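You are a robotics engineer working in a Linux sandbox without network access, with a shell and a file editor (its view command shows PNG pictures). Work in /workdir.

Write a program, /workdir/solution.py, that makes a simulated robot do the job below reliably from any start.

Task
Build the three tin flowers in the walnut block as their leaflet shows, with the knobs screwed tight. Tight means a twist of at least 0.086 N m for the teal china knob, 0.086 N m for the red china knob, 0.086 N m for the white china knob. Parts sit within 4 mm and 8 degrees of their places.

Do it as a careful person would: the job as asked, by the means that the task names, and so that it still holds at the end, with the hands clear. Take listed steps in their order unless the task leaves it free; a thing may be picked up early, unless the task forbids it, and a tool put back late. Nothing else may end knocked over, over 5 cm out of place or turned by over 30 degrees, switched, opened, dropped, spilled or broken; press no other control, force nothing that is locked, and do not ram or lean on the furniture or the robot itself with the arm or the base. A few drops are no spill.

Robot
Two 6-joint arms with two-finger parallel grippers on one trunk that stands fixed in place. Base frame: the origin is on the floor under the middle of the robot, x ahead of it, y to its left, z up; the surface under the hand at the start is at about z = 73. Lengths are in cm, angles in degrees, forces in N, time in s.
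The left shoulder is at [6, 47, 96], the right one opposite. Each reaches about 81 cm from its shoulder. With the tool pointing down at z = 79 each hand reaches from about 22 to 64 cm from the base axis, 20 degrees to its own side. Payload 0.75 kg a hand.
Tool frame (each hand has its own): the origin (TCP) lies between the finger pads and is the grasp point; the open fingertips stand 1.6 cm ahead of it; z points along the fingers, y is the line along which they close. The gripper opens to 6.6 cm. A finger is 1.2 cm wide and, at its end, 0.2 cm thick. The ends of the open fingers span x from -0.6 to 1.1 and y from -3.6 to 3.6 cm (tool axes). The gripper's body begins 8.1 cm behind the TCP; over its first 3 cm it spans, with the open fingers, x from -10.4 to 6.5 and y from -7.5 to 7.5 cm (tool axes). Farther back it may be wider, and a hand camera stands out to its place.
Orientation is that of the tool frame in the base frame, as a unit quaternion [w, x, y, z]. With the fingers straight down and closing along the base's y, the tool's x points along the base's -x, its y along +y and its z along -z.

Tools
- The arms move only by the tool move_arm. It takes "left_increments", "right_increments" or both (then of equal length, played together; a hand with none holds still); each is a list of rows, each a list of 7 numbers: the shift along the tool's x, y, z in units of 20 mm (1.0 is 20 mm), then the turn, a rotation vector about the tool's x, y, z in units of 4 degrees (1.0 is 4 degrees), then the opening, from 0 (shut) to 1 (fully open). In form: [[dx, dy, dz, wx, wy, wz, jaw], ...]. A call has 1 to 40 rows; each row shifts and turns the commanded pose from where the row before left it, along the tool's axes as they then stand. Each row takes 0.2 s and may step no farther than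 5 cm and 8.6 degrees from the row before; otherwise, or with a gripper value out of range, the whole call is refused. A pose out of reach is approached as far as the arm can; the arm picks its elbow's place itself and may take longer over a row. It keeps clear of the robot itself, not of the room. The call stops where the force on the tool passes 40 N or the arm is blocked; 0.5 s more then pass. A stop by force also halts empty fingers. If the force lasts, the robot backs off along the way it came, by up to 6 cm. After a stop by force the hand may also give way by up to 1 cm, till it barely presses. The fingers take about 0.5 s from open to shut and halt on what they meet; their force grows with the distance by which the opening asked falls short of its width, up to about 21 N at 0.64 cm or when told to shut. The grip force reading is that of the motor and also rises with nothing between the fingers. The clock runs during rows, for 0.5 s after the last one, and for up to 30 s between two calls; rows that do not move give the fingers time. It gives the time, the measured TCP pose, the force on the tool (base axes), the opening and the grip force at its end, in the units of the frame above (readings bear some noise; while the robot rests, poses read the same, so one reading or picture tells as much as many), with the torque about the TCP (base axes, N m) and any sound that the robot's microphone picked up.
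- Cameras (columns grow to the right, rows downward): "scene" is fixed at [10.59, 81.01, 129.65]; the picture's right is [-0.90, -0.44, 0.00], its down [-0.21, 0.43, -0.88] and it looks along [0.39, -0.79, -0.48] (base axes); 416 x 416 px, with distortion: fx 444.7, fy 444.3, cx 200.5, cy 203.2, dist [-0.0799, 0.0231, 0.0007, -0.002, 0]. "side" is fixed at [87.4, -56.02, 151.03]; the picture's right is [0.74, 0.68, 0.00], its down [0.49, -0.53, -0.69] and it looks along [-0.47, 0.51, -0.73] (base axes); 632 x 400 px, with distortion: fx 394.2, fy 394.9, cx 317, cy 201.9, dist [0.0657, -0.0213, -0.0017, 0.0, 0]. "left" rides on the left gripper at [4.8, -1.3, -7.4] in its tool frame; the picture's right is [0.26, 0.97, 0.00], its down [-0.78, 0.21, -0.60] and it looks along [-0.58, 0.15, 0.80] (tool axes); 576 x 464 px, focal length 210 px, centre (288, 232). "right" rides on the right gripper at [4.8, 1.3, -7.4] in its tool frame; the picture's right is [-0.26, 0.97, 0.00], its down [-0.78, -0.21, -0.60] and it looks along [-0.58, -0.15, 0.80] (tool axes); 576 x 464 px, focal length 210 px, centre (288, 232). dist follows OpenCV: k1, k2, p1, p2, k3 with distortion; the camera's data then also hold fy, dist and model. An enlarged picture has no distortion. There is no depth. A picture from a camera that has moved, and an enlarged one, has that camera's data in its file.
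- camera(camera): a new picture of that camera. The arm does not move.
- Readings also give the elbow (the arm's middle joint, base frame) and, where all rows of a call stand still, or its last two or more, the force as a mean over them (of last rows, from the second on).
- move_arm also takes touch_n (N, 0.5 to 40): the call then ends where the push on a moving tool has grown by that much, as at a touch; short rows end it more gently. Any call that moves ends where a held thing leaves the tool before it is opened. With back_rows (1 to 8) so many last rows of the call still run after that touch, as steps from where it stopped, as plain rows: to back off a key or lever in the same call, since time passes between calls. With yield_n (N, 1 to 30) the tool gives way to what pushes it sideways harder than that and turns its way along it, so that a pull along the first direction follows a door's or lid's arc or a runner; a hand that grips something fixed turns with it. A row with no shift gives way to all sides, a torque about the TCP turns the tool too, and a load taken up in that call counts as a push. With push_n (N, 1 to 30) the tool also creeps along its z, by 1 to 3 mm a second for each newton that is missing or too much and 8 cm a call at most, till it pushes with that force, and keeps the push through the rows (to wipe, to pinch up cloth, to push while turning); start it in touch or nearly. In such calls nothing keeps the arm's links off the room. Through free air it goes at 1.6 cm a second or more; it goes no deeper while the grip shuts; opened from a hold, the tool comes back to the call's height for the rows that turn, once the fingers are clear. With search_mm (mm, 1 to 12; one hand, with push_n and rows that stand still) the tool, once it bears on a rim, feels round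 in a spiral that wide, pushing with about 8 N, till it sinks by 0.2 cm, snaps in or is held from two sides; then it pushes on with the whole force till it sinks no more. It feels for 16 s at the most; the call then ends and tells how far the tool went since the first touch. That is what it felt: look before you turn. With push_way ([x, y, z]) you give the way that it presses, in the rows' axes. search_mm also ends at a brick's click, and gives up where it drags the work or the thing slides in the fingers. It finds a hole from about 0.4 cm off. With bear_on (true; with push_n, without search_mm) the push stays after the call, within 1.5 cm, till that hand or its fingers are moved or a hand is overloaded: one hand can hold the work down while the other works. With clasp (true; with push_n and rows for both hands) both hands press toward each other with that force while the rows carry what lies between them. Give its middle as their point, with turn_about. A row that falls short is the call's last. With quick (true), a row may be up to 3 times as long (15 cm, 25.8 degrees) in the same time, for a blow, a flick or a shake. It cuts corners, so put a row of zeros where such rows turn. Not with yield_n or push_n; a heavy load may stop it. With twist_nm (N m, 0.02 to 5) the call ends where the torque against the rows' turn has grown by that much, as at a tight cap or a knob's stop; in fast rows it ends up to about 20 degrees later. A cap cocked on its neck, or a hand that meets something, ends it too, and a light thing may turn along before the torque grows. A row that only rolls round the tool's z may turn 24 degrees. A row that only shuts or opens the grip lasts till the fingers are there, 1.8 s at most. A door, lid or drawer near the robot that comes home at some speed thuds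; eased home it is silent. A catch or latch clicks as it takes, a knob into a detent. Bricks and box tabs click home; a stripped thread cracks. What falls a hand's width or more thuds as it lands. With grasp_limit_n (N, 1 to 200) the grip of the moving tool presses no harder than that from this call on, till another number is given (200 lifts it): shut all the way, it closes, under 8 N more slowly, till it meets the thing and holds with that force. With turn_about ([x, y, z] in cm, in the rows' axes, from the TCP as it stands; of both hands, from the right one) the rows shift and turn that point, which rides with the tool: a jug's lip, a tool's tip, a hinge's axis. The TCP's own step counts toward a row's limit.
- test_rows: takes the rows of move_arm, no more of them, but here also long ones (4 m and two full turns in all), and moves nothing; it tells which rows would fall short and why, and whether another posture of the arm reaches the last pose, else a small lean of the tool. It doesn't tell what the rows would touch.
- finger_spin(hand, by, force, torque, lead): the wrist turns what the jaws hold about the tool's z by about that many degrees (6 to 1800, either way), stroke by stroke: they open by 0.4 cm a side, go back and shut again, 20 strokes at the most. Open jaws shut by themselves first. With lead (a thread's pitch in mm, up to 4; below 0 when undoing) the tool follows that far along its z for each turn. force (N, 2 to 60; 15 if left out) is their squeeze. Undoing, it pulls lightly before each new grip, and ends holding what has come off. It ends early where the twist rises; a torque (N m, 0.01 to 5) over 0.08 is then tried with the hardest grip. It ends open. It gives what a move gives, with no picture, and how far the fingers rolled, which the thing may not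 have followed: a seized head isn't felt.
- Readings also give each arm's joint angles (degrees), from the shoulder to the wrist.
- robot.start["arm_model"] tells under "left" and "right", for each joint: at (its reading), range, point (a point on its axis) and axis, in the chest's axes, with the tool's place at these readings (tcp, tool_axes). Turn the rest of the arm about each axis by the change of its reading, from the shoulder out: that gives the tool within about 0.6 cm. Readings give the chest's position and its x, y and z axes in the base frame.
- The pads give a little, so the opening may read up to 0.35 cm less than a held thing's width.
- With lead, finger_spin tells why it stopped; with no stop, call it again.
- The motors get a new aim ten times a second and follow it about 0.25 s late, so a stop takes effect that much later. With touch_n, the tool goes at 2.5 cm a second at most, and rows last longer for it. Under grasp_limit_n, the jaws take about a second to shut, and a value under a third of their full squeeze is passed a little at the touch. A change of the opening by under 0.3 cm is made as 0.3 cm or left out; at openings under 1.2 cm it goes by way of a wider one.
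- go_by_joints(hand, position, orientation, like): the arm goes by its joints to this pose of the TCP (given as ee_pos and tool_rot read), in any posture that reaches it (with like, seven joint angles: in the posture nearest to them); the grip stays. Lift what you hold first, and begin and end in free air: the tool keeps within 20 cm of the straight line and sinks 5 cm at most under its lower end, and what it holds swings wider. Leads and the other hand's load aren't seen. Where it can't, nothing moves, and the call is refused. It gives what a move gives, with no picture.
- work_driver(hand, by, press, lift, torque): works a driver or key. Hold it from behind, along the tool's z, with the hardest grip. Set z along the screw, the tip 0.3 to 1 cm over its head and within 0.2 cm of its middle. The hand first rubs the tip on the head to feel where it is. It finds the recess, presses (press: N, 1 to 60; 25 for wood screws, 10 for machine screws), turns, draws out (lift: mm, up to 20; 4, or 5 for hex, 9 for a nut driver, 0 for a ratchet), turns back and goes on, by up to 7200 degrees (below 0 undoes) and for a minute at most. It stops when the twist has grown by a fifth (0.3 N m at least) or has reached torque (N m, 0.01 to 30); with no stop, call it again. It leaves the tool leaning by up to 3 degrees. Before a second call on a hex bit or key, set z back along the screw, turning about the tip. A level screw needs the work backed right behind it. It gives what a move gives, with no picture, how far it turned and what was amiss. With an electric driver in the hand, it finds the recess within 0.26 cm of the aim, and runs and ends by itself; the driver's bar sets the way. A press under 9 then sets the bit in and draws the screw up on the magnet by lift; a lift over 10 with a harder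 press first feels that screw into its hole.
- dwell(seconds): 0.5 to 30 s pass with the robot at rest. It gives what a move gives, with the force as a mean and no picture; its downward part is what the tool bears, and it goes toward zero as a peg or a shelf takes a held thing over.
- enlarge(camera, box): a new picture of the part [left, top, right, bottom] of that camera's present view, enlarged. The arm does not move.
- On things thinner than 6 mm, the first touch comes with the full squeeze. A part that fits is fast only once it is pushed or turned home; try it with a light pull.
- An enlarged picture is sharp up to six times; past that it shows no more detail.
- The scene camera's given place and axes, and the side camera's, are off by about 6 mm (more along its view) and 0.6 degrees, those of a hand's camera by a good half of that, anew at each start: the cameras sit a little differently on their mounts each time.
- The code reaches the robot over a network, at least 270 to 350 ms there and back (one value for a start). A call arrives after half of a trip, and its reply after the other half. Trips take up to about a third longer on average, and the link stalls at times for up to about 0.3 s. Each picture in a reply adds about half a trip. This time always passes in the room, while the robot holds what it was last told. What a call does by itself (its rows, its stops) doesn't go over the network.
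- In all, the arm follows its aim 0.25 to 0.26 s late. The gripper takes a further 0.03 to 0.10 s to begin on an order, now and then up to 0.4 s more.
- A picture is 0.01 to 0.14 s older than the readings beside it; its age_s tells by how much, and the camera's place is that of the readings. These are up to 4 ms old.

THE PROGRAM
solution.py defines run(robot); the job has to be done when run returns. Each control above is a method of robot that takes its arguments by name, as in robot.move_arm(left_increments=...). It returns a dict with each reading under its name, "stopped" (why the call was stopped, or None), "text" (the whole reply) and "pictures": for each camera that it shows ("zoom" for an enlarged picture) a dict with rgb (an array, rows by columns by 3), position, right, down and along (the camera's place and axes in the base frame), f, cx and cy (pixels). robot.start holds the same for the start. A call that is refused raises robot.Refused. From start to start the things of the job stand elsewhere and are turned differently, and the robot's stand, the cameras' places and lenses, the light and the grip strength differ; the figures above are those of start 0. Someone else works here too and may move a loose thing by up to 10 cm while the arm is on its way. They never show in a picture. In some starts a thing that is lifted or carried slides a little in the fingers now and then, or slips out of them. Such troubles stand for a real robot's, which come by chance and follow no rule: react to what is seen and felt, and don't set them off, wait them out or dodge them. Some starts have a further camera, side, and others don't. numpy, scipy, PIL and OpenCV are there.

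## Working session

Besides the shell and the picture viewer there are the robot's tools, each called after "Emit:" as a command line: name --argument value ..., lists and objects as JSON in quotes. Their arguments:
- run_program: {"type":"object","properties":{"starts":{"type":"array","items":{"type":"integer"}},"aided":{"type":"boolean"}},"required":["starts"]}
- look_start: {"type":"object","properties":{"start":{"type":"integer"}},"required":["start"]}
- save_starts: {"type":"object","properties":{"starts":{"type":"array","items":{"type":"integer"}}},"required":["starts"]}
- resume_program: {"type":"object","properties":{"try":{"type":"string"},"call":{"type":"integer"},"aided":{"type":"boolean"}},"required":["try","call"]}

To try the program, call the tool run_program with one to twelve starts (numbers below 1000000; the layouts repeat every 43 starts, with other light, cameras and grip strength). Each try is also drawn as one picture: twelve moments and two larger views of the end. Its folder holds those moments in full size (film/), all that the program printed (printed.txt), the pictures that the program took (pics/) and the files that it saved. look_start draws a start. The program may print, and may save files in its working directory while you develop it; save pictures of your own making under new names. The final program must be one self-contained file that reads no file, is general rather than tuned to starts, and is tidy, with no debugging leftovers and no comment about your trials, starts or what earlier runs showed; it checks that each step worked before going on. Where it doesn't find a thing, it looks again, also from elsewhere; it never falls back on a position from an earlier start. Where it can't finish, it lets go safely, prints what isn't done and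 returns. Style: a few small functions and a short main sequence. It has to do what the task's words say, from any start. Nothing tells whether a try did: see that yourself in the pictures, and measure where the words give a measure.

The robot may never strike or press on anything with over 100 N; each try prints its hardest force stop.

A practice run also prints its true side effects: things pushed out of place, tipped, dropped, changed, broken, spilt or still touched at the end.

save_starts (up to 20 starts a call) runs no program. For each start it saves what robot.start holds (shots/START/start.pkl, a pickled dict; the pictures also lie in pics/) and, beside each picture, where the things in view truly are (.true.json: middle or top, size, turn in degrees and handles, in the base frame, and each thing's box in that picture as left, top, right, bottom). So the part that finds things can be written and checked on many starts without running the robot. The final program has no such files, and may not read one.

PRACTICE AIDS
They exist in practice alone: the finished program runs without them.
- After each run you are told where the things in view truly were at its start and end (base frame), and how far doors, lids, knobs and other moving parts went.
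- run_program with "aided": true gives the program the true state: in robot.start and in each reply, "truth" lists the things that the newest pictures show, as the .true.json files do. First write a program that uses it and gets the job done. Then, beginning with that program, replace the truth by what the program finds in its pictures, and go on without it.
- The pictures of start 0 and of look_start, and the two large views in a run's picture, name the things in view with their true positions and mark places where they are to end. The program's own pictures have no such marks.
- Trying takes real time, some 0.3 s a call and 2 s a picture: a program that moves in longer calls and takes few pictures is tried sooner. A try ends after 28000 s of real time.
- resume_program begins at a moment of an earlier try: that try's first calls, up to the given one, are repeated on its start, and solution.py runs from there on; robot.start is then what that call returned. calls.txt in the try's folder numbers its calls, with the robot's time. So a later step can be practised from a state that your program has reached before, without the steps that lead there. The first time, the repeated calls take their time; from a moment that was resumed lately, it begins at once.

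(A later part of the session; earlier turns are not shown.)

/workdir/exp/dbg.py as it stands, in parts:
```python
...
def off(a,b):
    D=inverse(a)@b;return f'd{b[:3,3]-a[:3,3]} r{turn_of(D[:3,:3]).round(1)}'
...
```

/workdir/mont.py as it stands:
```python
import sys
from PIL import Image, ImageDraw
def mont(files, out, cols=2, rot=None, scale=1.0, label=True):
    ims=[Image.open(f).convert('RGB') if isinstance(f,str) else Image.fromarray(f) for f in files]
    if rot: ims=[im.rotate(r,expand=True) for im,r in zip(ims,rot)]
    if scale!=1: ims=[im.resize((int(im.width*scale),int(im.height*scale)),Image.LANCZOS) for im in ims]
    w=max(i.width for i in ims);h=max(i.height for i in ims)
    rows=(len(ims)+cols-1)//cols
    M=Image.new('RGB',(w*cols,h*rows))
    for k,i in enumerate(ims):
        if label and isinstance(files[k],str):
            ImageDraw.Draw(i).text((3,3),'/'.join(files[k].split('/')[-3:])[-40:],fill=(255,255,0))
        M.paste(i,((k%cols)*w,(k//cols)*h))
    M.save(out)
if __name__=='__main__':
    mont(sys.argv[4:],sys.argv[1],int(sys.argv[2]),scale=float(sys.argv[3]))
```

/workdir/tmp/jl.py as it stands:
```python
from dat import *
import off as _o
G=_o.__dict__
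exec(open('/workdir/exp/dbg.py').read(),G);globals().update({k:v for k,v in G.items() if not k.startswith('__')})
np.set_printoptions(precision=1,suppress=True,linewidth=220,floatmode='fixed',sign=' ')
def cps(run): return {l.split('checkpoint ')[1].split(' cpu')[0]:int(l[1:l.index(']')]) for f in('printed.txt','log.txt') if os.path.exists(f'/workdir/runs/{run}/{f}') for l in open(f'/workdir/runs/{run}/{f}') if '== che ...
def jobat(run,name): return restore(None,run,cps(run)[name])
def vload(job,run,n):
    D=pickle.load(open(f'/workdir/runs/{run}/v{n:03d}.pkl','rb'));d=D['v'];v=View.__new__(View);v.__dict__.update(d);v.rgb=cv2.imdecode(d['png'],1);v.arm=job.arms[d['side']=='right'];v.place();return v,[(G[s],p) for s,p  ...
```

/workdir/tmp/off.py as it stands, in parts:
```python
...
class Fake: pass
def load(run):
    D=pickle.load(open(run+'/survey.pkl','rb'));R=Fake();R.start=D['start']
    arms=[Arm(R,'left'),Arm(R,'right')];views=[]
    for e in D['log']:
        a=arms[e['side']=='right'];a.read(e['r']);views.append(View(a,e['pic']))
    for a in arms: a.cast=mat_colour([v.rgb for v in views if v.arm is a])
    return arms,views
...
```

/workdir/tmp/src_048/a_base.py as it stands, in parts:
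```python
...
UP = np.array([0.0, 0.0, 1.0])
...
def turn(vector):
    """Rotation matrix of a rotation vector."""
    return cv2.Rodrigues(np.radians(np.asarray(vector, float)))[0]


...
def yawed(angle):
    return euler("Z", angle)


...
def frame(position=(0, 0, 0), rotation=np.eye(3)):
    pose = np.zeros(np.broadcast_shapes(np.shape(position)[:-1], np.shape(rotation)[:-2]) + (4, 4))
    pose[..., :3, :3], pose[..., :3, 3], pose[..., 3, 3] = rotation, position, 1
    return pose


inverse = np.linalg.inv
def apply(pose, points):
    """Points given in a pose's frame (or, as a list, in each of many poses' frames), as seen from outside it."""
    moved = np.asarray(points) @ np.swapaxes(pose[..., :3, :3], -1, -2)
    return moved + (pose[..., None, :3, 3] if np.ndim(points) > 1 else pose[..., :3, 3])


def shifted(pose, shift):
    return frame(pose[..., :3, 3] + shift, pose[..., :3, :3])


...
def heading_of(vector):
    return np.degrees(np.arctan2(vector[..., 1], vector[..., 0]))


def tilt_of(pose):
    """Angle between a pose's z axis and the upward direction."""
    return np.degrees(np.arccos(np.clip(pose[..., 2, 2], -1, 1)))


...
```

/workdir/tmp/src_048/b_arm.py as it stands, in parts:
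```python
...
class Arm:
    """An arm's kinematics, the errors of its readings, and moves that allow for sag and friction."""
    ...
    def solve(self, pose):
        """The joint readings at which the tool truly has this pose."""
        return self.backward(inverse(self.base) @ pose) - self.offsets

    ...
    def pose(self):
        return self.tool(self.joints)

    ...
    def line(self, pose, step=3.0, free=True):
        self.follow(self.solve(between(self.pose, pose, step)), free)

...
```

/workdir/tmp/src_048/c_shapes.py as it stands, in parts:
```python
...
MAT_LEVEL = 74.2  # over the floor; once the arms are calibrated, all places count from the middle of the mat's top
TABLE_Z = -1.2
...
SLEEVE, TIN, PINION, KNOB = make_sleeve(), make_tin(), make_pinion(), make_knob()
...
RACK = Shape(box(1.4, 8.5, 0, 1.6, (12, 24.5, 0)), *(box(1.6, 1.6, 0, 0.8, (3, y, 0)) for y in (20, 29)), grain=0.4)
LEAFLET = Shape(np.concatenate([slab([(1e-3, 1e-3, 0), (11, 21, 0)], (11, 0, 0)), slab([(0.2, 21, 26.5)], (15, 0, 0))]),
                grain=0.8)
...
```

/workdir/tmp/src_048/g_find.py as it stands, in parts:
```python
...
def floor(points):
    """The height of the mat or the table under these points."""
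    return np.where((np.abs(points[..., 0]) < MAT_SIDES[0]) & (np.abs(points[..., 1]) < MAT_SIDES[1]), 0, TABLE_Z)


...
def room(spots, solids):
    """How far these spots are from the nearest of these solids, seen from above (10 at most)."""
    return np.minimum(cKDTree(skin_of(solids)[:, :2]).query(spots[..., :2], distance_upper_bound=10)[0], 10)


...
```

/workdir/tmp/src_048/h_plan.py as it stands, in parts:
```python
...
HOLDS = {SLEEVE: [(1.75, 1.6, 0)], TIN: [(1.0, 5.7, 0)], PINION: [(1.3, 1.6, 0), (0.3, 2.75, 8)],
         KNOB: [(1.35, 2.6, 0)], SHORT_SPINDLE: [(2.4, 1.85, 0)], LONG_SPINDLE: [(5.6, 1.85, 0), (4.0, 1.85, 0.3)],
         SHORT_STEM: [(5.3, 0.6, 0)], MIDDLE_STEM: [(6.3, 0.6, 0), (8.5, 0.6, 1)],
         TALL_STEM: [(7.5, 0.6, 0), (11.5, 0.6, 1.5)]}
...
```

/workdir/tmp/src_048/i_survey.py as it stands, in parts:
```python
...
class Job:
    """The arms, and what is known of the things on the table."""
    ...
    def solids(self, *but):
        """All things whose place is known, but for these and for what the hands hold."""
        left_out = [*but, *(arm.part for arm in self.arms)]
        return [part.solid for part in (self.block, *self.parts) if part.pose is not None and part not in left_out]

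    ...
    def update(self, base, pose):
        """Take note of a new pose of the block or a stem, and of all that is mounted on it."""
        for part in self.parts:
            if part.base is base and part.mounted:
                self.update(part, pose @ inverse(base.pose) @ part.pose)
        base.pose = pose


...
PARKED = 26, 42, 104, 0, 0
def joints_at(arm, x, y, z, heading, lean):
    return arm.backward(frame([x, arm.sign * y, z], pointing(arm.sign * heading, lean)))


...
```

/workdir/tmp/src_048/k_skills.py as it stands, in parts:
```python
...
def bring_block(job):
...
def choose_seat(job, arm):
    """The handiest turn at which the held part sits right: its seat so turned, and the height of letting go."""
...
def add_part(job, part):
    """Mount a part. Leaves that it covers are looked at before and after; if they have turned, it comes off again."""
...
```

```bash
cd /workdir && ls runs/048_start39/film runs/048_start39/pics | head -60; ls runs/048_start39/pics | wc -l; sed -n 1,12p runs/048_start39/calls.txt | cut -c1-200; cat tmp/dat.py tmp/off.py; cat src/g_find.py
```

```text
runs/048_start39/film:
00_0s.png
01_78s.png
02_138s.png
03_362s.png
04_701s.png
05_998s.png
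06_1373s.png
07_1694s.png
08_2313s.png
09_3160s.png
10_3504s.png
11_3978s.png

runs/048_start39/pics:
000_left.json
000_left.png
000_right.json
000_right.png
000_scene.json
000_scene.png
000_side.json
000_side.png
002_left.json
002_left.png
004_left.json
004_left.png
007_left.json
007_left.png
010_left.json
010_left.png
012_left.json
012_left.png
015_left.json
015_left.png
017_left.json
017_left.png
020_left.json
020_left.png
022_left.json
022_left.png
025_left.json
025_left.png
027_left.json
027_left.png
030_left.json
030_left.png
032_left.json
032_left.png
036_right.json
036_right.png
039_right.json
039_right.png
041_right.json
041_right.png
044_right.json
044_right.png
046_right.json
046_right.png
049_right.json
2148
1 1.9 s move_arm
2 2.2 s camera
3 4.9 s move_arm
4 5.2 s camera
5 8.5 s move_arm
6 8.8 s camera
7 11.2 s move_arm
8 11.6 s camera
9 14.6 s move_arm
10 14.9 s camera
11 18.5 s move_arm
12 18.8 s camera
from off import *
SH={'walnut block':BLOCK,'middle stem':MIDDLE_STEM,'tall stem':TALL_STEM,'short stem':SHORT_STEM,'leaf sleeve':SLEEVE,'short green spindle':SHORT_SPINDLE,'long green spindle':LONG_SPINDLE,'copper tart tin':TIN,'silver tart tin':TIN,'brass tart tin':TIN,'dark pinion':PINION,'teal china knob':KNOB}
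NM={v:k for k,v in dict(block=BLOCK,sleeve=SLEEVE,shortsp=SHORT_SPINDLE,longsp=LONG_SPINDLE,tin=TIN,pinion=PINION,knob=KNOB,stem1=SHORT_STEM,stem2=MIDDLE_STEM,stem3=TALL_STEM).items()}
def mtruth(s):
    T=json.load(open(f'/workdir/shots/{s%43}/pics/000_scene.true.json'))['things'];t=[t for t in T if t['name']=='tall stem'][0]
    G=frame([12,24.5,0])@inverse(frame([*t['centre'][:2],MAT_LEVEL],yawed(t['yaw']+90)))
    for t in T: t['c']=apply(G,t['centre']);t['y']=t['yaw']+heading_of(G[:3,0])
    return T
def data(run):
    D=pickle.load(open(f'/workdir/runs/{run}/data.pkl','rb'));arms=[]
    for d in D['arms']: a=Arm.__new__(Arm);a.__dict__.update(d);arms.append(a)
    def mk(d):
        v=View.__new__(View);v.__dict__.update(d);v.rgb=cv2.imdecode(d['png'],1);v.arm=arms[d['side']=='right'];del v.png;v.place();return v
    return arms,[mk(d) for d in D['wide']],[mk(d) for d in D['close']],D,mtruth(int(run.split('start')[1]))
def draw(v,items,text='',gain=1.2):
    im=np.clip(v.rgb*float(gain),0,255).astype('u1')
    for shape,pose,col in items:
        p=v.project(apply(pose,shape.edges(apply(inverse(pose),v.pose[:3,3]))[0]))
        for x,y in p: cv2.circle(im,(int(round(x*16)),int(round(y*16))),16,col,-1,cv2.LINE_AA,4)
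    cv2.putText(im,text,(5,20),0,.7,(255,255,0),2);return im
import sys,glob,pickle,json,time; sys.path.insert(0,'/workdir')
from mont import mont
for f in sorted(glob.glob('/workdir/src/[a-y]_*.py')): exec(compile(open(f).read(),f,'exec'))
np.set_printoptions(precision=2,suppress=True,linewidth=220,floatmode='fixed',sign=' ')
class Fake: pass
def load(run):
    D=pickle.load(open(run+'/survey.pkl','rb'));R=Fake();R.start=D['start']
    arms=[Arm(R,'left'),Arm(R,'right')];views=[]
    for e in D['log']:
        a=arms[e['side']=='right'];a.read(e['r']);views.append(View(a,e['pic']))
    for a in arms: a.cast=mat_colour([v.rgb for v in views if v.arm is a])
    return arms,views
def truth(run):
    s=int(run.split('start')[1])%43
    return json.load(open(f'/workdir/shots/{s}/pics/000_scene.true.json'))['things']
def outline(im,mask,col=(255,0,0)):
    cs,_=cv2.findContours(mask.astype('u1'),cv2.RETR_LIST,cv2.CHAIN_APPROX_NONE);cv2.drawContours(im,cs,-1,col,1);return im


# ---------------------------------------------------------------- finding things

CELL = 0.4
GROUND = grid(np.arange(-19.8, 36, CELL), np.arange(-60, 48, CELL), [0])[:, :, 0]
AROUND = lathe([(3, -1), (1.5, 2)], np.arange(0, 360, 45)).reshape(-1, 3)


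def floor(points):
    """The height of the mat or the table under these points."""
    return np.where((np.abs(points[..., 0]) < MAT_SIDES[0]) & (np.abs(points[..., 1]) < MAT_SIDES[1]), 0, TABLE_Z)


def skin_of(solids):
    return np.concatenate([apply(pose, shape.skin) for shape, pose in solids])


def room(spots, solids):
    """How far these spots are from the nearest of these solids, seen from above (10 at most)."""
    return np.minimum(cKDTree(skin_of(solids)[:, :2]).query(spots[..., :2], distance_upper_bound=10)[0], 10)


def evidence(views, paint, points):
    """How far the views agree that these points are inside a thing of this paint (1) or in free air (-1)."""
    total, weight = np.zeros(points.shape[:-1]), np.full(points.shape[:-1], 2.0)
    outline = grid(*np.c_[points.reshape(-1, 3).min(0), points.reshape(-1, 3).max(0)]).reshape(-1, 3)
    for view in views:
        corners = view.project(outline)
        if np.all(corners.max(0) > 0) and np.all(corners.min(0) < view.size):
            column, row = np.moveaxis(np.clip(view.project(points) + 1.5, 0, view.size + 1).astype(int), -1, 0)
            votes = np.pad(view.votes(paint), 1)[row, column] * view.focal / length(points - view.pose[:3, 3])
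            total, weight = total + votes, weight + np.abs(votes)
    return total / weight


def look_up(volume, corner, points):
    cells = np.clip(np.round((points - corner) / CELL).astype(int), 0, np.array(volume.shape) - 1)
    return volume[cells[..., 0], cells[..., 1], cells[..., 2]]


def find_leaflet(views):
    """The pose of the leaflet's stand, from the patch of table that it hides beyond the mat."""
    hidden = evidence(views, "any", GROUND[:, :, None] + UP * TABLE_Z)
    inside = np.array([(0.6, y, 0) for y in range(-20, 21)] + [(x, y, 0) for x in range(1, 6) for y in (-20.3, 20.3)])
    outside = np.where(inside[:, :1] < 1, inside * [-1, 1, 1], inside * [1, 1.08, 1])
    spots, best = grid(np.arange(17, 33, CELL), np.arange(-15, 15, CELL), [TABLE_Z]).reshape(-1, 1, 3), []
    for rotation in map(yawed, range(-30, 31)):
        inner, outer = (look_up(hidden, GROUND[0, 0], spots + rim @ rotation.T).mean(1) for rim in (inside, outside))
        best.append((np.max(inner - outer), frame(spots[np.argmax(inner - outer), 0], rotation)))
    return max(best, key=lambda trial: trial[0])[1]


def painted(views, paint, spots):
    """The evidence of a paint just over these spots of the ground."""
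    return np.max([evidence(views, paint, spots + UP * (floor(spots)[..., None] + z)) for z in (0.3, 0.9, 1.5)], 0)


def peak(strength):
    """The spot where a map of the ground is strongest; None if it is weak everywhere."""
    smooth = ndimage.gaussian_filter(strength, 0.7 / CELL) * (strength > 0.15)
    spot = GROUND.reshape(-1, 3)[smooth.argmax()]
    return spot + UP * (floor(spot) + 1) if smooth.max() > 0.15 else None


def peaks(strength):
    found = []
    while len(found) < 20 and (spot := peak(strength)) is not None:
        found.append(spot)
        strength = strength * (length(GROUND - spot) > 4)
    return found


def best_views(views, points, count=3):
    """Views that show these points large, and from different sides."""
    rays = np.array([points.mean(0) - view.pose[:3, 3] for view in views])
    merits = np.array([view.shows(view.project(points)).mean() ** 3 * view.focal for view in views]) / length(rays)
    merits, chosen = merits * np.clip(-unit(rays)[:, 2] * 4 - 1.8, 0.1, 1), []
    while len(chosen) < count and merits.max() > 0.3:
        chosen.append(views[merits.argmax()])
        merits = merits * np.clip(length(unit(rays) - unit(rays[merits.argmax()])) / 0.7, 0, 1)
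    return chosen


def misfit_map(view, paint, spot, others):
    """For each pixel, how badly a point of a thing of this paint near this spot would lie there."""
    votes, pixel = view.votes(paint), length(spot - view.pose[:3, 3]) / view.focal
    costs = 0
    for weight, mask in ((0.4, (votes > 0) > view.cover(others)), (0.6, votes > -1)):
        mask = cv2.morphologyEx(mask.astype(np.uint8), cv2.MORPH_CLOSE, np.ones((int(0.2 / pixel) | 1,) * 2))
        distance = cv2.distanceTransform(1 - mask, cv2.DIST_L2, 3) - cv2.distanceTransform(mask, cv2.DIST_L2, 3)
        costs = costs + weight * np.sqrt(np.clip(distance * pixel + 0.1, 0.03, 2))
    return costs


def guess(shape, tilts, spots, views, maps):
    """The pose, on the ground near these spots and within these tilts, that keeps a shape inside its outlines best."""
    chance, count = np.random.default_rng(0), 1500
    trials = np.c_[chance.choice(spots[:, :2], count),
                   chance.uniform([0, tilts[0], 0], [360, tilts[1], 360], (count, 3))]
    for size in np.geomspace(0.7, 0.04, 16):
        rotations = euler("ZYZ", *trials.T[2:])
        points = (shape.corners - shape.middle) @ np.swapaxes(rotations, 1, 2) + (trials[:, :3] * [1, 1, 0])[:, None]
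        lifts = (floor(points) - points[..., 2]).max(1)
        points[..., 2] += lifts[:, None]
        best = np.argsort(sum(sample(costs, view.project(points)).mean(1) for view, costs in zip(views, maps)))[:20]
        pose = frame([*trials[best[0], :2], lifts[best[0]]], rotations[best[0]]) @ frame(-shape.middle)
        steps = size * np.r_[0.7, 0.7, np.full(3, 70 / shape.radius)]
        trials = np.r_[trials[best], np.repeat(trials[best], 10, 0) + steps * chance.standard_normal((200, 5))]
        trials[:, 3] = trials[:, 3].clip(*tilts)
    return pose


def explained(views, paint, shape, pose, others):
    """The area of its paint that a solid covers in the views, less that of the bare ground."""
    areas = []
    for view in views:
        ray = apply(inverse(view.pose) @ pose, shape.middle)
        covered = view.cover([(shape, pose)]) > view.cover(others)
        areas.append(np.sum(view.votes(paint) * covered) * ray[2] ** 3 / length(ray) / view.focal ** 2)
    return np.mean(areas)


def fit_lying(shape, pose, views, others, slack=0.15):
    """Fit a thing that lies on the ground, from more than one turn about its own axis."""
    angle, flat = min(6, 20 / shape.radius), abs(pose[2, 2]) > 0.999
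    spread = [slack, slack, *((0.02, 0.3, 0.3) if flat else (0.1, angle, angle)), angle]
    spins = (0, 180 / shape.fold) if shape.fold > 4 else (0,)
    return best_fit(shape, pose @ frame(rotation=yawed(spins)), views, spread, others=others)


def fit_rolled_knob(pose, views, others):
    """A knob's outline is nearly a ball's, so try its edges at each way in which it can have rolled over."""
    middle = apply(pose, KNOB.middle) * [1, 1, 0]
    ways = euler("ZY", np.arange(0, 360, 30), [[55], [90]]).reshape(-1, 3, 3)
    starts = frame(middle + UP * (floor(middle) + 1.27), ways) @ frame(-KNOB.middle)
    return best_fit(KNOB, starts, views, [0.15, 0.15, 0.1, 10, 10, 10], others=others)


def identify(views, paint, shapes, spots, spot, others):
    """Which of these shapes lies at a spot, and how; None if none does."""
    maps, trials = [misfit_map(view, paint, spot, others) for view in views], []
    for shape in dict.fromkeys(shapes):
        near = spots[length((spots - spot)[:, :2]) < shape.radius]
        for tilts in shape.rests:
            pose = guess(shape, tilts, near, views, maps)
            trials.append((explained(views, paint, shape, pose, others) * (0.93 if np.ptp(tilts) else 1), shape, pose))
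    best, merit, best_share = None, 0, 0
    for area, shape, pose in sorted(trials, key=lambda trial: -trial[0]):
        if area > max(merit / 0.8, 0.7 * max(trial[0] for trial in trials)):
            pose, share = fit_lying(shape, pose, views, others)
            if area * share > merit and share > 0.3:
                best, merit, best_share = (shape, pose), area * share, share
    if best and best[0] is KNOB and best_share < 0.75:
        pose, share = fit_rolled_knob(best[1], views, others)
        best = (KNOB, pose) if share > best_share + 0.05 * (tilt_of(best[1]) < 5) else best
    return best


def locate(views, paint, shapes, region, others):
    """Explain what the views show of a paint, in a region of the ground, by these shapes."""
    strength = painted(views, paint, GROUND).clip(0) * region
    spots, found, shapes = GROUND[strength > 0.15], [], list(shapes)
    for _ in range(len(shapes) + 3):
        spot = peak(strength)
        if spot is None or not shapes:
            break
        seen_in = best_views(views, spot + AROUND)
        solid = seen_in and identify(seen_in, paint, shapes, spots, spot, [
            other for other in others + found if room(spot, [other]) < 8])
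        if solid:
            found.append(solid)
            shapes.remove(solid[0])
        strength[room(GROUND, [solid]) < 0.7 if solid else length(GROUND - spot * [1, 1, 0]) < 2.5] = 0
    return found


def countersink_down(views, shape, pose):
    """A lying spindle's pose, turned end for end if need be: the countersink at its foot catches the light."""
    def gleam(end):
        low = heading_of(-end[2, :3]) + np.linspace(-45, 45, 19)
        arcs = apply(end, lathe([(radius, 0) for radius in (0.34, 0.36, 0.38, 0.4, 0.54)], low))
        facing = [view for view in views if unit(end[:3, 3] - view.pose[:3, 3]) @ end[:3, 2] > 0.15]
        tones = [sample(tones_of(view), view.project(arcs)).mean((1, 2)) for view in facing]
        note("   gleam", [tone[:-1].max() - tone[-1] for tone in tones])
        return sum(tone[:-1].max() - tone[-1] - 0.04 for tone in tones)

    return max(pose, pose @ frame(UP * shape.height, turn([180, 0, 0])), key=gleam)


def plate_in_front(views, block, before):
    """The block's pose, turned so that the brass plate is on its -y face: by the views, and by how it stood before."""
    def brass(pose):
        patch = apply(pose, grid(np.linspace(-3, 3, 13), [-3.8], [2.3, 2.65, 3.0]).reshape(-1, 3))
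        facing = [view for view in views if unit(patch.mean(0) - view.pose[:3, 3]) @ pose[:3, 1] > 0.2]
        return evidence(facing, "brass", patch).mean() + (0 if before is None else pose[:3, 0] @ before[:3, 0])

    return max(block, block @ frame(rotation=yawed(180)), key=brass)
```

```bash
cd /workdir && export OMP_NUM_THREADS=1 && python3 - <<'E'
import cv2,glob,numpy as np
fs=sorted(glob.glob('runs/048_start39/film/*.png'))[:6]
ims=[cv2.imread(f) for f in fs];print(ims[0].shape)
h,w=ims[0].shape[:2]
ims=[cv2.resize(i[int(h*.33):int(h*.83),int(w*.22):int(w*.77)],(500,455),interpolation=cv2.INTER_CUBIC) for i in ims]
cv2.imwrite('tmp/a.png',np.vstack([np.hstack(ims[:3]),np.hstack(ims[3:])]))
E
ls runs/048_start34/pics | grep -v json | awk -F_ '$1>430 && $1<720' | tr '\n' ' '; cat runs/048_start34/pics/002_left.json
```

```text
(400, 640, 3)
432_left.png 434_left.png 436_left.png 438_left.png 440_left.png 442_left.png 444_left.png 447_left.png 449_left.png 452_right.png 454_right.png 456_right.png 458_right.png 460_right.png 462_right.png 464_right.png 466_right.png 468_right.png 470_right.png 473_right.png 475_right.png 477_right.png 480_zoom.png 481_zoom.png 482_zoom.png 483_zoom.png 484_zoom.png 486_zoom.png 487_zoom.png 489_zoom.png 491_zoom.png 492_zoom.png 493_zoom.png 495_zoom.png 496_zoom.png 497_zoom.png 498_zoom.png 500_zoom.png 503_zoom.png 504_zoom.png 506_zoom.png 507_zoom.png 508_zoom.png 510_zoom.png 511_zoom.png 512_zoom.png 515_zoom.png 517_zoom.png 518_zoom.png 519_zoom.png 520_zoom.png 522_zoom.png 524_zoom.png 525_zoom.png 526_zoom.png 527_zoom.png 529_zoom.png 530_zoom.png 531_zoom.png 533_zoom.png 534_zoom.png 535_zoom.png 536_zoom.png 537_zoom.png 538_zoom.png 540_zoom.png 541_zoom.png 542_zoom.png 543_zoom.png 544_zoom.png 547_zoom.png 548_zoom.png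 549_zoom.png 550_zoom.png 551_zoom.png 552_zoom.png 554_zoom.png 555_zoom.png 556_zoom.png 557_zoom.png 558_zoom.png 559_zoom.png 562_zoom.png 565_zoom.png 567_zoom.png 572_left.png 574_left.png 576_left.png 578_left.png 580_left.png 582_left.png 584_left.png 586_left.png 588_left.png 590_left.png 593_left.png 595_left.png 597_left.png 600_right.png 602_right.png 604_right.png 606_right.png 608_right.png 610_right.png 612_right.png 614_right.png 616_right.png 618_right.png 620_right.png 622_right.png 625_right.png 628_zoom.png 629_zoom.png 631_zoom.png 632_zoom.png 633_zoom.png 634_zoom.png 635_zoom.png 636_zoom.png 638_zoom.png 640_zoom.png 642_zoom.png 643_zoom.png 644_zoom.png 645_zoom.png 647_zoom.png 648_zoom.png 650_zoom.png 651_zoom.png 653_zoom.png 654_zoom.png 655_zoom.png 657_zoom.png 659_zoom.png 660_zoom.png 664_zoom.png 666_zoom.png 667_zoom.png 668_zoom.png 670_zoom.png 672_zoom.png 673_zoom.png 675_zoom.png 676_zoom.png 678_zoom.png 680_zoom.png 681_zoom.png 683_zoom.png 684_zoom.png 685_zoom.png 686_zoom.png 687_zoom.png 688_zoom.png 690_zoom.png 691_zoom.png 692_zoom.png 693_zoom.png 694_zoom.png 695_zoom.png 696_zoom.png 698_zoom.png 699_zoom.png 701_zoom.png 702_zoom.png 703_zoom.png 704_zoom.png 705_zoom.png 707_zoom.png 708_zoom.png 709_zoom.png 711_zoom.png 715_zoom.png 717_zoom.png 719_zoom.png {"position": [25.09, 13.65, 110.85], "right": [-0.2557, 0.9667, 0.0082], "down": [0.7778, 0.2007, 0.5956], "along": [0.5742, 0.1587, -0.8032], "f": 210.3, "cx": 288.0, "cy": 232.0, "age_s": 0.041}
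```

View /workdir/tmp/a.png

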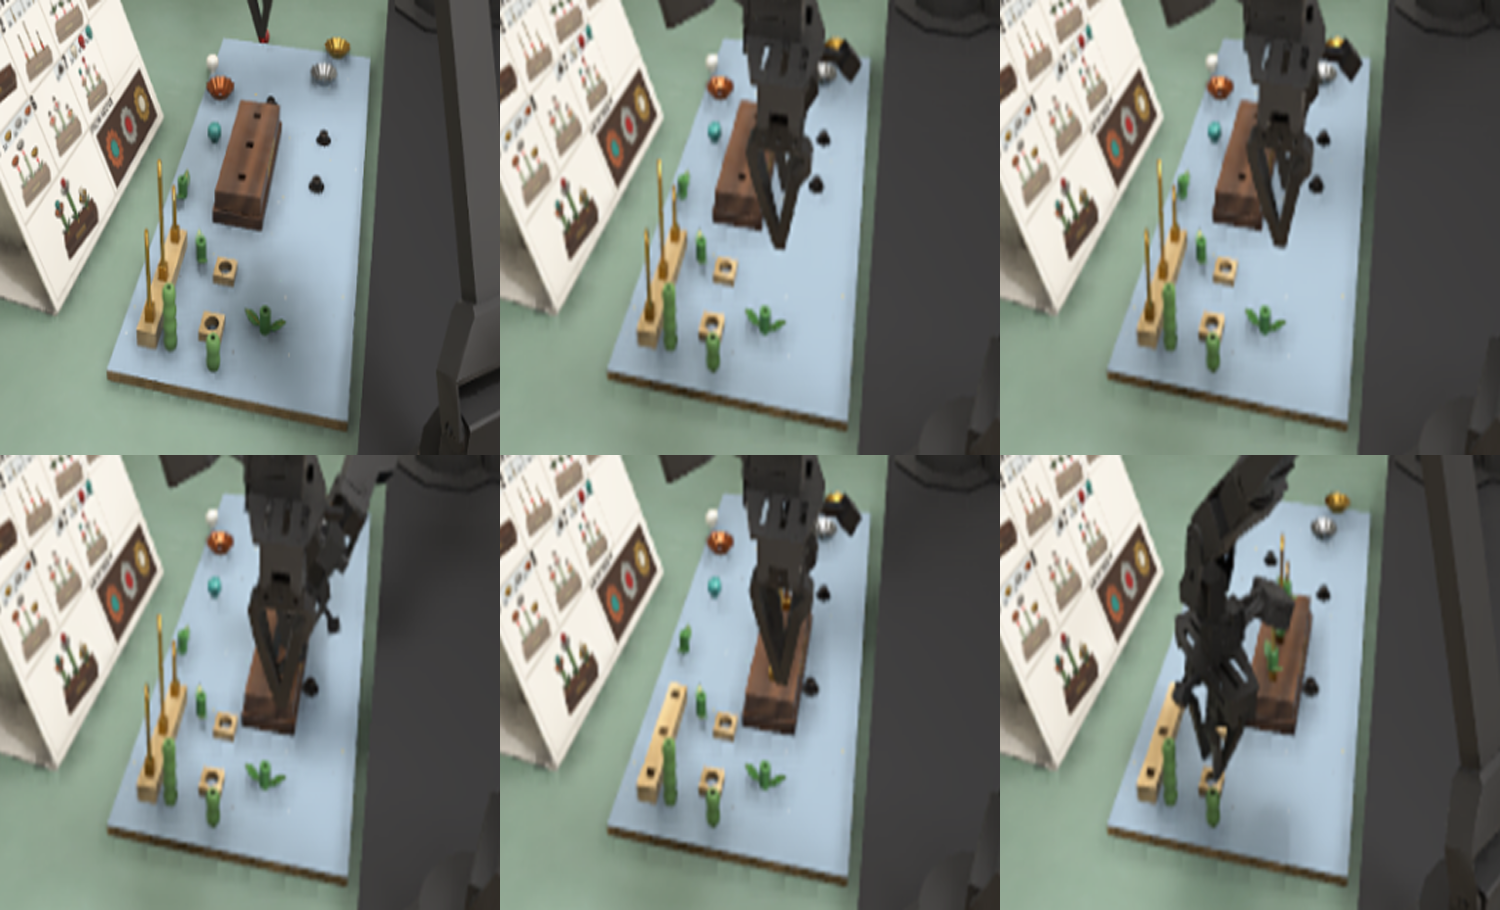

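```bash
cd /workdir && export OMP_NUM_THREADS=1 && python3 mont.py tmp/a.png 3 0.7 runs/048_start34/pics/{562,565,567,715,717,719}_zoom.png; for i in 562 565 567; do cat runs/048_start34/pics/${i}_zoom.json; echo; done; python3 - <<'E'
import pickle,sys
sys.path.insert(0,'/workdir/tmp')
E
ls runs/046_start30*/job*.pkl | head -3; ls shots | tr '\n' ' '; cat tmp/rake.py | head -50
```

```text
{"position": [52.32, 28.09, 87.11], "right": [0.4845, 0.8747, 0.0132], "down": [0.6503, -0.3702, 0.6634], "along": [0.5852, -0.3129, -0.7482], "f": 877.7, "cx": 333.9, "cy": 263.3, "age_s": 0.012}
{"position": [49.9, 11.9, 84.08], "right": [-0.6992, 0.7078, -0.1002], "down": [0.3208, 0.4359, 0.8409], "along": [0.6389, 0.5558, -0.5319], "f": 947.2, "cx": 362.3, "cy": 274.8, "age_s": 0.012}
{"position": [60.12, 35.42, 83.64], "right": [0.9608, 0.2695, -0.0656], "down": [0.21, -0.5524, 0.8067], "along": [0.1812, -0.7889, -0.5873], "f": 871.1, "cx": 360.5, "cy": 285.9, "age_s": 0.024}
runs/046_start301/job0137.pkl
runs/046_start301/job0157.pkl
runs/046_start301/job0197.pkl
0 1 10 11 12 13 14 15 16 17 18 19 2 20 21 22 23 24 25 26 27 3 4 5 6 7 8 9 from jl import *
for run,call in(('037_start230',451),('037_start238',809-8)):
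    job=restore(None,run,call)
    for part in job.parts:
        if not part.mounted and min(c.min() for c in picking(job,part).values())>50:
            tree=job.obstacles(part);print(run,part.name,part.pose[:3,3],heading_of(part.pose[:3,0]),[length((part.pose[:3,3]-apply(a.base,a.shoulder))[:2]) for a in job.arms])
            skin=apply(part.pose,part.shape.corners);top=skin[skin[:,2]>skin[:,2].max()-0.1].mean(0)
            for a in job.arms:
                inward=unit((apply(a.base,a.shoulder)-top)*[1,1,0])
                for d in(-1,0,0.5,1,1.5,2,3):
                    tools=frame(top+inward*d,pointing(HEADINGS,np.arange(30,55,3.)[:,None]))@frame(-np.array([0.8,0,1.67]))
                    c=effort(a,[shifted(tools,UP*2),tools,shifted(tools,inward*4)],0.,tree)[-1]
                    p0=part.pose;part.pose=shifted(p0,inward*d);pc=picking(job,part)[a].min();part.pose=p0
                    print('  ',a.side,d,round(c.min(),1),np.unravel_index(c.argmin(),c.shape),'pick',round(pc,1))
```

View /workdir/tmp/a.png

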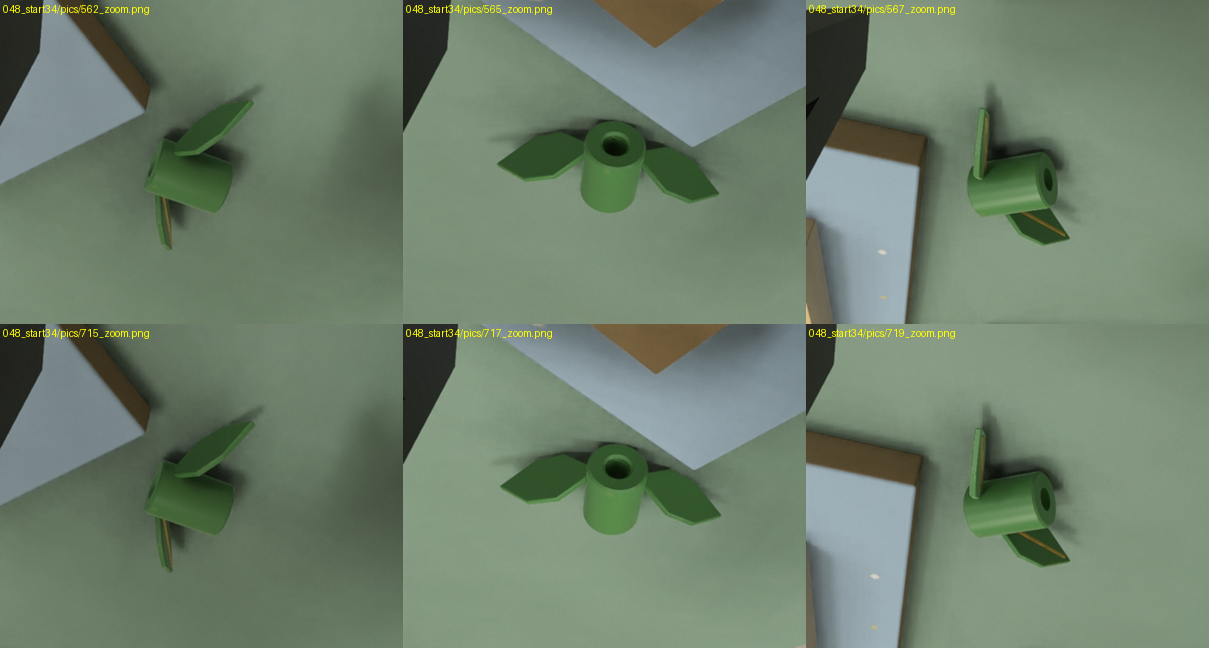

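Emit:
save_starts --starts '[28,29,30,31,32,33,34,35,36,37,38,39]'

```text
shots/28: start.pkl, pics/000_scene.true.json, pics/000_right.true.json, pics/000_left.true.json, pics/000_side.true.json
shots/29: start.pkl, pics/000_scene.true.json, pics/000_right.true.json, pics/000_left.true.json, pics/000_side.true.json
shots/30: start.pkl, pics/000_scene.true.json, pics/000_right.true.json, pics/000_left.true.json, pics/000_side.true.json
shots/31: start.pkl, pics/000_scene.true.json, pics/000_right.true.json, pics/000_left.true.json, pics/000_side.true.json
shots/32: start.pkl, pics/000_scene.true.json, pics/000_right.true.json, pics/000_left.true.json, pics/000_side.true.json
shots/33: start.pkl, pics/000_scene.true.json, pics/000_right.true.json, pics/000_left.true.json, pics/000_side.true.json
shots/34: start.pkl, pics/000_scene.true.json, pics/000_right.true.json, pics/000_left.true.json, pics/000_side.true.json
shots/35: start.pkl, pics/000_scene.true.json, pics/000_right.true.json, pics/000_left.true.json, pics/000_side.true.json
shots/36: start.pkl, pics/000_scene.true.json, pics/000_right.true.json, pics/000_left.true.json, pics/000_side.true.json
shots/37: start.pkl, pics/000_scene.true.json, pics/000_right.true.json, pics/000_left.true.json, pics/000_side.true.json
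shots/38: start.pkl, pics/000_scene.true.json, pics/000_right.true.json, pics/000_left.true.json, pics/000_side.true.json
shots/39: start.pkl, pics/000_scene.true.json, pics/000_right.true.json, pics/000_left.true.json, pics/000_side.true.json
```

```bash
cd /workdir/tmp && export OMP_NUM_THREADS=1 && python3 - <<'E'
import json
T=json.load(open('/workdir/shots/34/pics/000_scene.true.json'))
print(T.keys());
for t in T['things']: print({k:v for k,v in t.items() if k not in('box',)})
E
cat > sim.py <<'E'
import os
from dat import *
import off
G=off.__dict__
def things(s):
    out={}
    for cam in('scene','side','left','right'):
        f=f'/workdir/shots/{s}/pics/000_{cam}.true.json'
        if os.path.exists(f):
            for t in json.load(open(f))['things']: out[(t['name'],tuple(t['centre']))]=t
    return list(out.values())
E
cat jl.py; python3 - <<'E'
import pickle,glob,numpy as np
for f in sorted(glob.glob('/workdir/tmp/cache/job*.pkl'))[:40]:
    LF,ps=pickle.load(open(f,'rb'));print(f[-9:],LF[:3,3].round(1),round(np.degrees(np.arctan2(LF[1,0],LF[0,0]))),end='; ')
E
```

```text
dict_keys(['time_s', 'things'])
{'name': 'walnut block', 'centre': [47.3, -15.7, 76.1], 'size': [22.4, 8.4, 3.8], 'yaw': -88.0, 'tilt': 0, 'foot_top_z': [74.2, 78.0]}
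{'name': 'middle stem', 'centre': [55.0, 15.5, 79.7], 'size': [1.2, 1.2, 11.0], 'yaw': -88.0, 'tilt': 0, 'foot_top_z': [74.2, 85.2]}
{'name': 'leaf sleeve', 'centre': [31.9, -1.6, 75.3], 'size': [6.3, 1.6, 2.2], 'yaw': -81.0, 'tilt': 0, 'foot_top_z': [74.2, 76.4]}
{'name': 'short green spindle', 'centre': [48.2, -0.8, 75.8], 'size': [1.9, 1.9, 3.2], 'yaw': 151.0, 'tilt': 0, 'foot_top_z': [74.2, 77.4]}
{'name': 'copper tart tin', 'centre': [57.3, -39.4, 74.8], 'size': [5.6, 5.6, 1.3], 'yaw': 95.0, 'tilt': 0, 'foot_top_z': [74.2, 75.5]}
{'name': 'dark pinion', 'centre': [59.3, -15.4, 74.8], 'size': [2.7, 2.7, 1.2], 'yaw': -40.0, 'tilt': 0, 'foot_top_z': [74.2, 75.4]}
{'name': 'tall stem', 'centre': [55.2, 9.0, 81.3], 'size': [1.2, 1.2, 14.3], 'yaw': -88.0, 'tilt': 0, 'foot_top_z': [74.2, 88.4]}
{'name': 'leaf sleeve', 'centre': [62.0, 21.2, 73.8], 'size': [6.3, 1.6, 2.2], 'yaw': -53.0, 'tilt': 90, 'foot_top_z': [72.9, 74.7]}
{'name': 'long green spindle', 'centre': [45.3, 16.9, 77.4], 'size': [1.9, 1.9, 6.4], 'yaw': -5.0, 'tilt': 0, 'foot_top_z': [74.2, 80.6]}
{'name': 'silver tart tin', 'centre': [47.5, -35.0, 74.8], 'size': [5.6, 5.6, 1.3], 'yaw': 108.0, 'tilt': 0, 'foot_top_z': [74.2, 75.5]}
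{'name': 'dark pinion', 'centre': [59.4, -50.4, 74.8], 'size': [2.7, 2.7, 1.2], 'yaw': 28.0, 'tilt': 0, 'foot_top_z': [74.2, 75.4]}
{'name': 'short stem', 'centre': [55.3, 2.5, 78.1], 'size': [1.2, 1.2, 7.8], 'yaw': -88.0, 'tilt': 0, 'foot_top_z': [74.2, 82.0]}
{'name': 'leaf sleeve', 'centre': [32.2, -9.6, 75.3], 'size': [6.3, 1.6, 2.2], 'yaw': 120.0, 'tilt': 0, 'foot_top_z': [74.2, 76.4]}
{'name': 'brass tart tin', 'centre': [49.4, -48.2, 74.8], 'size': [5.6, 5.6, 1.3], 'yaw': 12.0, 'tilt': 0, 'foot_top_z': [74.2, 75.5]}
{'name': 'dark pinion', 'centre': [36.5, -21.4, 74.8], 'size': [2.7, 2.7, 1.2], 'yaw': 167.0, 'tilt': 0, 'foot_top_z': [74.2, 75.4]}
{'name': 'teal china knob', 'centre': [29.6, -24.7, 75.3], 'size': [2.6, 2.6, 2.2], 'yaw': 49.0, 'tilt': 0, 'foot_top_z': [74.2, 76.4]}
from dat import *
import off as _o
G=_o.__dict__
exec(open('/workdir/exp/dbg.py').read(),G);globals().update({k:v for k,v in G.items() if not k.startswith('__')})
np.set_printoptions(precision=1,suppress=True,linewidth=220,floatmode='fixed',sign=' ')
def cps(run): return {l.split('checkpoint ')[1].split(' cpu')[0]:int(l[1:l.index(']')]) for f in('printed.txt','log.txt') if os.path.exists(f'/workdir/runs/{run}/{f}') for l in open(f'/workdir/runs/{run}/{f}') if '== checkpoint' in l}
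def jobat(run,name): return restore(None,run,cps(run)[name])
def vload(job,run,n):
    D=pickle.load(open(f'/workdir/runs/{run}/v{n:03d}.pkl','rb'));d=D['v'];v=View.__new__(View);v.__dict__.update(d);v.rgb=cv2.imdecode(d['png'],1);v.arm=job.arms[d['side']=='right'];v.place();return v,[(G[s],p) for s,p in D['fits']]
/job0.pkl [21.8 -0.6 -1.2] 6; /job1.pkl [19.8  5.4 -1.2] 2; job12.pkl [22.6  3.4 -1.2] -10; job15.pkl [22.2 -3.  -1.2] 8; job20.pkl [23.4  5.  -1.2] -10; /job4.pkl [19.  -0.2 -1.2] 2; /job6.pkl [19.4  7.8 -1.2] 0; /job7.pkl [22.2  2.6 -1.2] -8; /job9.pkl [22.6 -1.8 -1.2] -6; 
```

```bash
cd /workdir/tmp && export OMP_NUM_THREADS=1 && cat >> sim.py <<'E'
def mkjob(s,leaf=(20.5,0,0)):
    T=things(s);t=[t for t in T if t['name']=='tall stem'][0]
    B=frame([12,24.5,0])@inverse(frame([*t['centre'][:2],MAT_LEVEL],yawed(t['yaw']+90)))
    R=Fake();R.start=pickle.load(open(f'/workdir/shots/{s}/start.pkl','rb'));R.Refused=Trouble
    job=Job(R);job.troubles=(Trouble,)
    for a in job.arms: a.base=B;a.parked=True;a.joints=joints_at(a,*PARKED);a.reply={a.side+'_force':0,a.side+'_torque':[0,0,0]}
    job.fixtures=[(RACK,frame()),(LEAFLET,frame([leaf[0],leaf[1],TABLE_Z],yawed(leaf[2])))]
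    for t in T:
        sh=SH.get(t['name'])
        if not sh: continue
        c=apply(B,t['centre']);Rm=yawed(t['yaw']+heading_of(B[:3,0]))@turn([-t['tilt'],0,0])
        P=frame(c,Rm)@frame(-sh.middle);cs=apply(P,sh.corners);P=shifted(P,UP*(floor(cs)-cs[:,2]).max())
        p=next((p for p in(job.block,*job.parts) if p.shape is sh and p.pose is None and (sh not in(TIN,KNOB) or p.paint in t['name'])),None)
        if p: p.pose=P
    rng=np.random.default_rng(s)
    for p in job.parts:
        while p.pose is None:
            c=np.array([rng.uniform(-13,14),rng.uniform(-36,-3),0])
            if room(c,job.solids())>p.shape.radius+2: p.pose=frame(c)
    return job
def follow(self,path,free=True): self.joints=np.array(path[-1])
WIDTH=[5.9]
def grip(self,o,*a,**k): self.jaw=o/6.6;self.width=o if o else WIDTH[0]
Arm.follow=follow;Arm.grip=grip
_close=close_on
def close(arm,tool,part,hold): WIDTH[0]=HOLDS[part.shape][hold][1]-.1;_close(arm,tool,part,hold);WIDTH[0]=5.9
LOG=[];V=os.environ.get('V')
def fmt(x):
    if isinstance(x,(float,np.floating)): return f'{x:.2f}'
    if isinstance(x,(list,tuple)): return '('+' '.join(map(fmt,x))+')'
    return str(x)
def quiet(*a,**k):
    if a[0]=='drag': LOG.append(f'drag')
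    if a[0]=='set down': LOG.append('mv:'+a[1].split()[-1])
    if V and a[0] in('fetch','pick','drag','set down','   seat','haul'): print(' ',*map(fmt,a))
def ph(a,t): a.line(t);a.width=5.9;return 1
G.update(off=lambda a,b:'',close_on=close,zoom=lambda *a:None,snap=lambda a:None,measure_load=lambda *a:0,measure_base=lambda *a:0,pinch_holes=ph,lifts_flower=lambda *a:1,fit_lying=lambda s,p,*a:(p,1),inspect=lambda *a:1,examine=lambda *a:1,survey=lambda j:0,note=quiet,turned_by=lambda *a:0,
  travel=lambda j,a,g,o=None:setattr(a,'joints',a.solve(g)))
def fast_mount(job,arm):
    seat,h=choose_seat(job,arm);p=arm.part;p.pose,p.mounted,arm.part=p.goal,True,None
G['mount']=fast_mount
def play(job,parts=True):
    LOG.clear();p=job.block
    try:
        bring_block(job)
        for p in job.parts if parts else []: add_part(job,p)
        return 'ok'
    except Trouble as e: return f'TROUBLE {p.name} {e} {p.pose[:3,3]} tilt {tilt_of(p.pose):.0f}'
if __name__=='__main__':
    for s in map(int,sys.argv[1:]):
        t=time.process_time();job=mkjob(s);r=play(job);print(s,*LOG,r,f'{time.process_time()-t:.0f}s',flush=True)
E
(V=1 timeout 100 python3 sim.py 28 | head -30) & (V=1 timeout 100 python3 sim.py 34 > o2.txt; cat o2.txt); wait
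```

```text
  pick short flower's leaf sleeve left [-11.66  14.72   0.00] tilt 0.00 lean 0.00 az 0
  set down short flower's leaf sleeve [-11.40  32.40   0.00] 0.00 0.00
  pick tall flower's leaf sleeve right [-11.64   6.71   0.00] tilt 0.00 lean 0.00 az 0
  set down tall flower's leaf sleeve [ -5.40 -25.20   0.00] 0.00 0.00
  pick middle flower's spindle right [  4.66  14.95   0.00] tilt 0.00 lean 22.50 az 285
  set down middle flower's spindle [ -0.60 -42.00  -1.20] 0.00 0.41
  pick tall flower's pinion right [-7.75 -5.23  0.00] tilt 0.00 lean 0.00 az 0
  set down tall flower's pinion [  7.80 -42.00  -1.20] 0.00 0.06
  drag right 9 10 (0 1 1)
  fetch short stem ((left True 2.38) (right True 2.73)) (0.42 0.00)
  pick short stem left [ 11.87  18.00   0.00] tilt 0.00 lean 37.50 az 75
     seat 1.15 release 0.00 heading -15.00
  fetch middle stem ((left True 0.15) (right True inf)) (0.00 0.15)
  pick middle stem left [ 12.03  31.00   0.00] tilt 0.00 lean 7.50 az 60
     seat 0.05 release 0.00 heading -30.00
  fetch tall stem ((left True 0.83) (right True 6.56)) (0.05 0.00)
  pick tall stem left [ 12.00  24.50   0.00] tilt 0.00 lean 22.50 az 60
     seat 0.41 release 0.00 heading -30.00
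  fetch short flower's leaf sleeve ((left True 5.76) (right True inf) (left False 5.76) (left False 2.99)) (1.65 0.00)
  fetch middle flower's leaf sleeve ((left True inf) (right True inf)) (1.65 0.00)
  fetch tall flower's leaf sleeve ((left True inf) (right True 0.03)) (1.65 0.00)
  pick short flower's leaf sleeve right [ -5.40 -25.20   0.00] tilt 0.00 lean 0.00 az 0
     seat 0.05 release 0.00 heading 132.00
  fetch middle flower's leaf sleeve ((left True inf) (right True inf)) (0.05 1.15)
  fetch tall flower's leaf sleeve ((left True 0.19) (right True inf)) (0.05 1.15)
  pick middle flower's leaf sleeve left [-11.40  32.40   0.00] tilt 0.00 lean 7.50 az 165
     seat 0.05 release 0.00 heading -74.50
  fetch tall flower's leaf sleeve ((left True inf) (right True inf)) (0.83 0.81)
34 mv:sleeve mv:sleeve mv:spindle mv:pinion drag TROUBLE tall flower's leaf sleeve no arm gets there without touching something [18.32 35.82 -0.40] tilt 90 23s
  pick short flower's leaf sleeve left [-12.30  22.90   0.00] tilt 0.00 lean 0.00 az 0
  set down short flower's leaf sleeve [-3.00 32.40  0.00] 0.00 0.00
  pick middle flower's leaf sleeve right [  4.80  16.50   0.00] tilt 0.00 lean 15.00 az 0
  set down middle flower's leaf sleeve [ -1.80 -18.00   0.00] 0.00 0.18
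  pick middle flower's spindle left [-7.20 13.40  0.00] tilt 0.00 lean 0.00 az 30
  set down middle flower's spindle [-11.40  26.40   0.00] 0.00 0.00
  pick middle flower's spindle left [-11.40  26.40   0.00] tilt 0.00 lean 0.00 az 30
  set down middle flower's spindle [-11.40  26.40   0.00] 0.00 0.00
  pick middle flower's spindle left [-11.40  26.40   0.00] tilt 0.00 lean 0.00 az 30
  set down middle flower's spindle [-11.40  26.40   0.00] 0.00 0.00
  pick middle flower's spindle left [-11.40  26.40   0.00] tilt 0.00 lean 0.00 az 30
  set down middle flower's spindle [-11.40  26.40   0.00] 0.00 0.00
  pick middle flower's spindle left [-11.40  26.40   0.00] tilt 0.00 lean 0.00 az 30
  set down middle flower's spindle [-11.40  26.40   0.00] 0.00 0.00
  pick middle flower's spindle left [-11.40  26.40   0.00] tilt 0.00 lean 0.00 az 30
  set down middle flower's spindle [-11.40  26.40   0.00] 0.00 0.00
  pick middle flower's spindle left [-11.40  26.40   0.00] tilt 0.00 lean 0.00 az 30
  set down middle flower's spindle [-11.40  26.40   0.00] 0.00 0.00
  pick middle flower's spindle left [-11.40  26.40   0.00] tilt 0.00 lean 0.00 az 30
  set down middle flower's spindle [-11.40  26.40   0.00] 0.00 0.00
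  pick middle flower's spindle left [-11.40  26.40   0.00] tilt 0.00 lean 0.00 az 30
  set down middle flower's spindle [-11.40  26.40   0.00] 0.00 0.00
  pick middle flower's spindle left [-11.40  26.40   0.00] tilt 0.00 lean 0.00 az 30
  set down middle flower's spindle [-11.40  26.40   0.00] 0.00 0.00
  pick middle flower's spindle left [-11.40  26.40   0.00] tilt 0.00 lean 0.00 az 30
  set down middle flower's spindle [-11.40  26.40   0.00] 0.00 0.00
  pick middle flower's spindle left [-11.40  26.40   0.00] tilt 0.00 lean 0.00 az 30
  set down middle flower's spindle [-11.40  26.40   0.00] 0.00 0.00
  pick middle flower's spindle left [-11.40  26.40   0.00] tilt 0.00 lean 0.00 az 30
  set down middle flower's spindle [-11.40  26.40   0.00] 0.00 0.00
```

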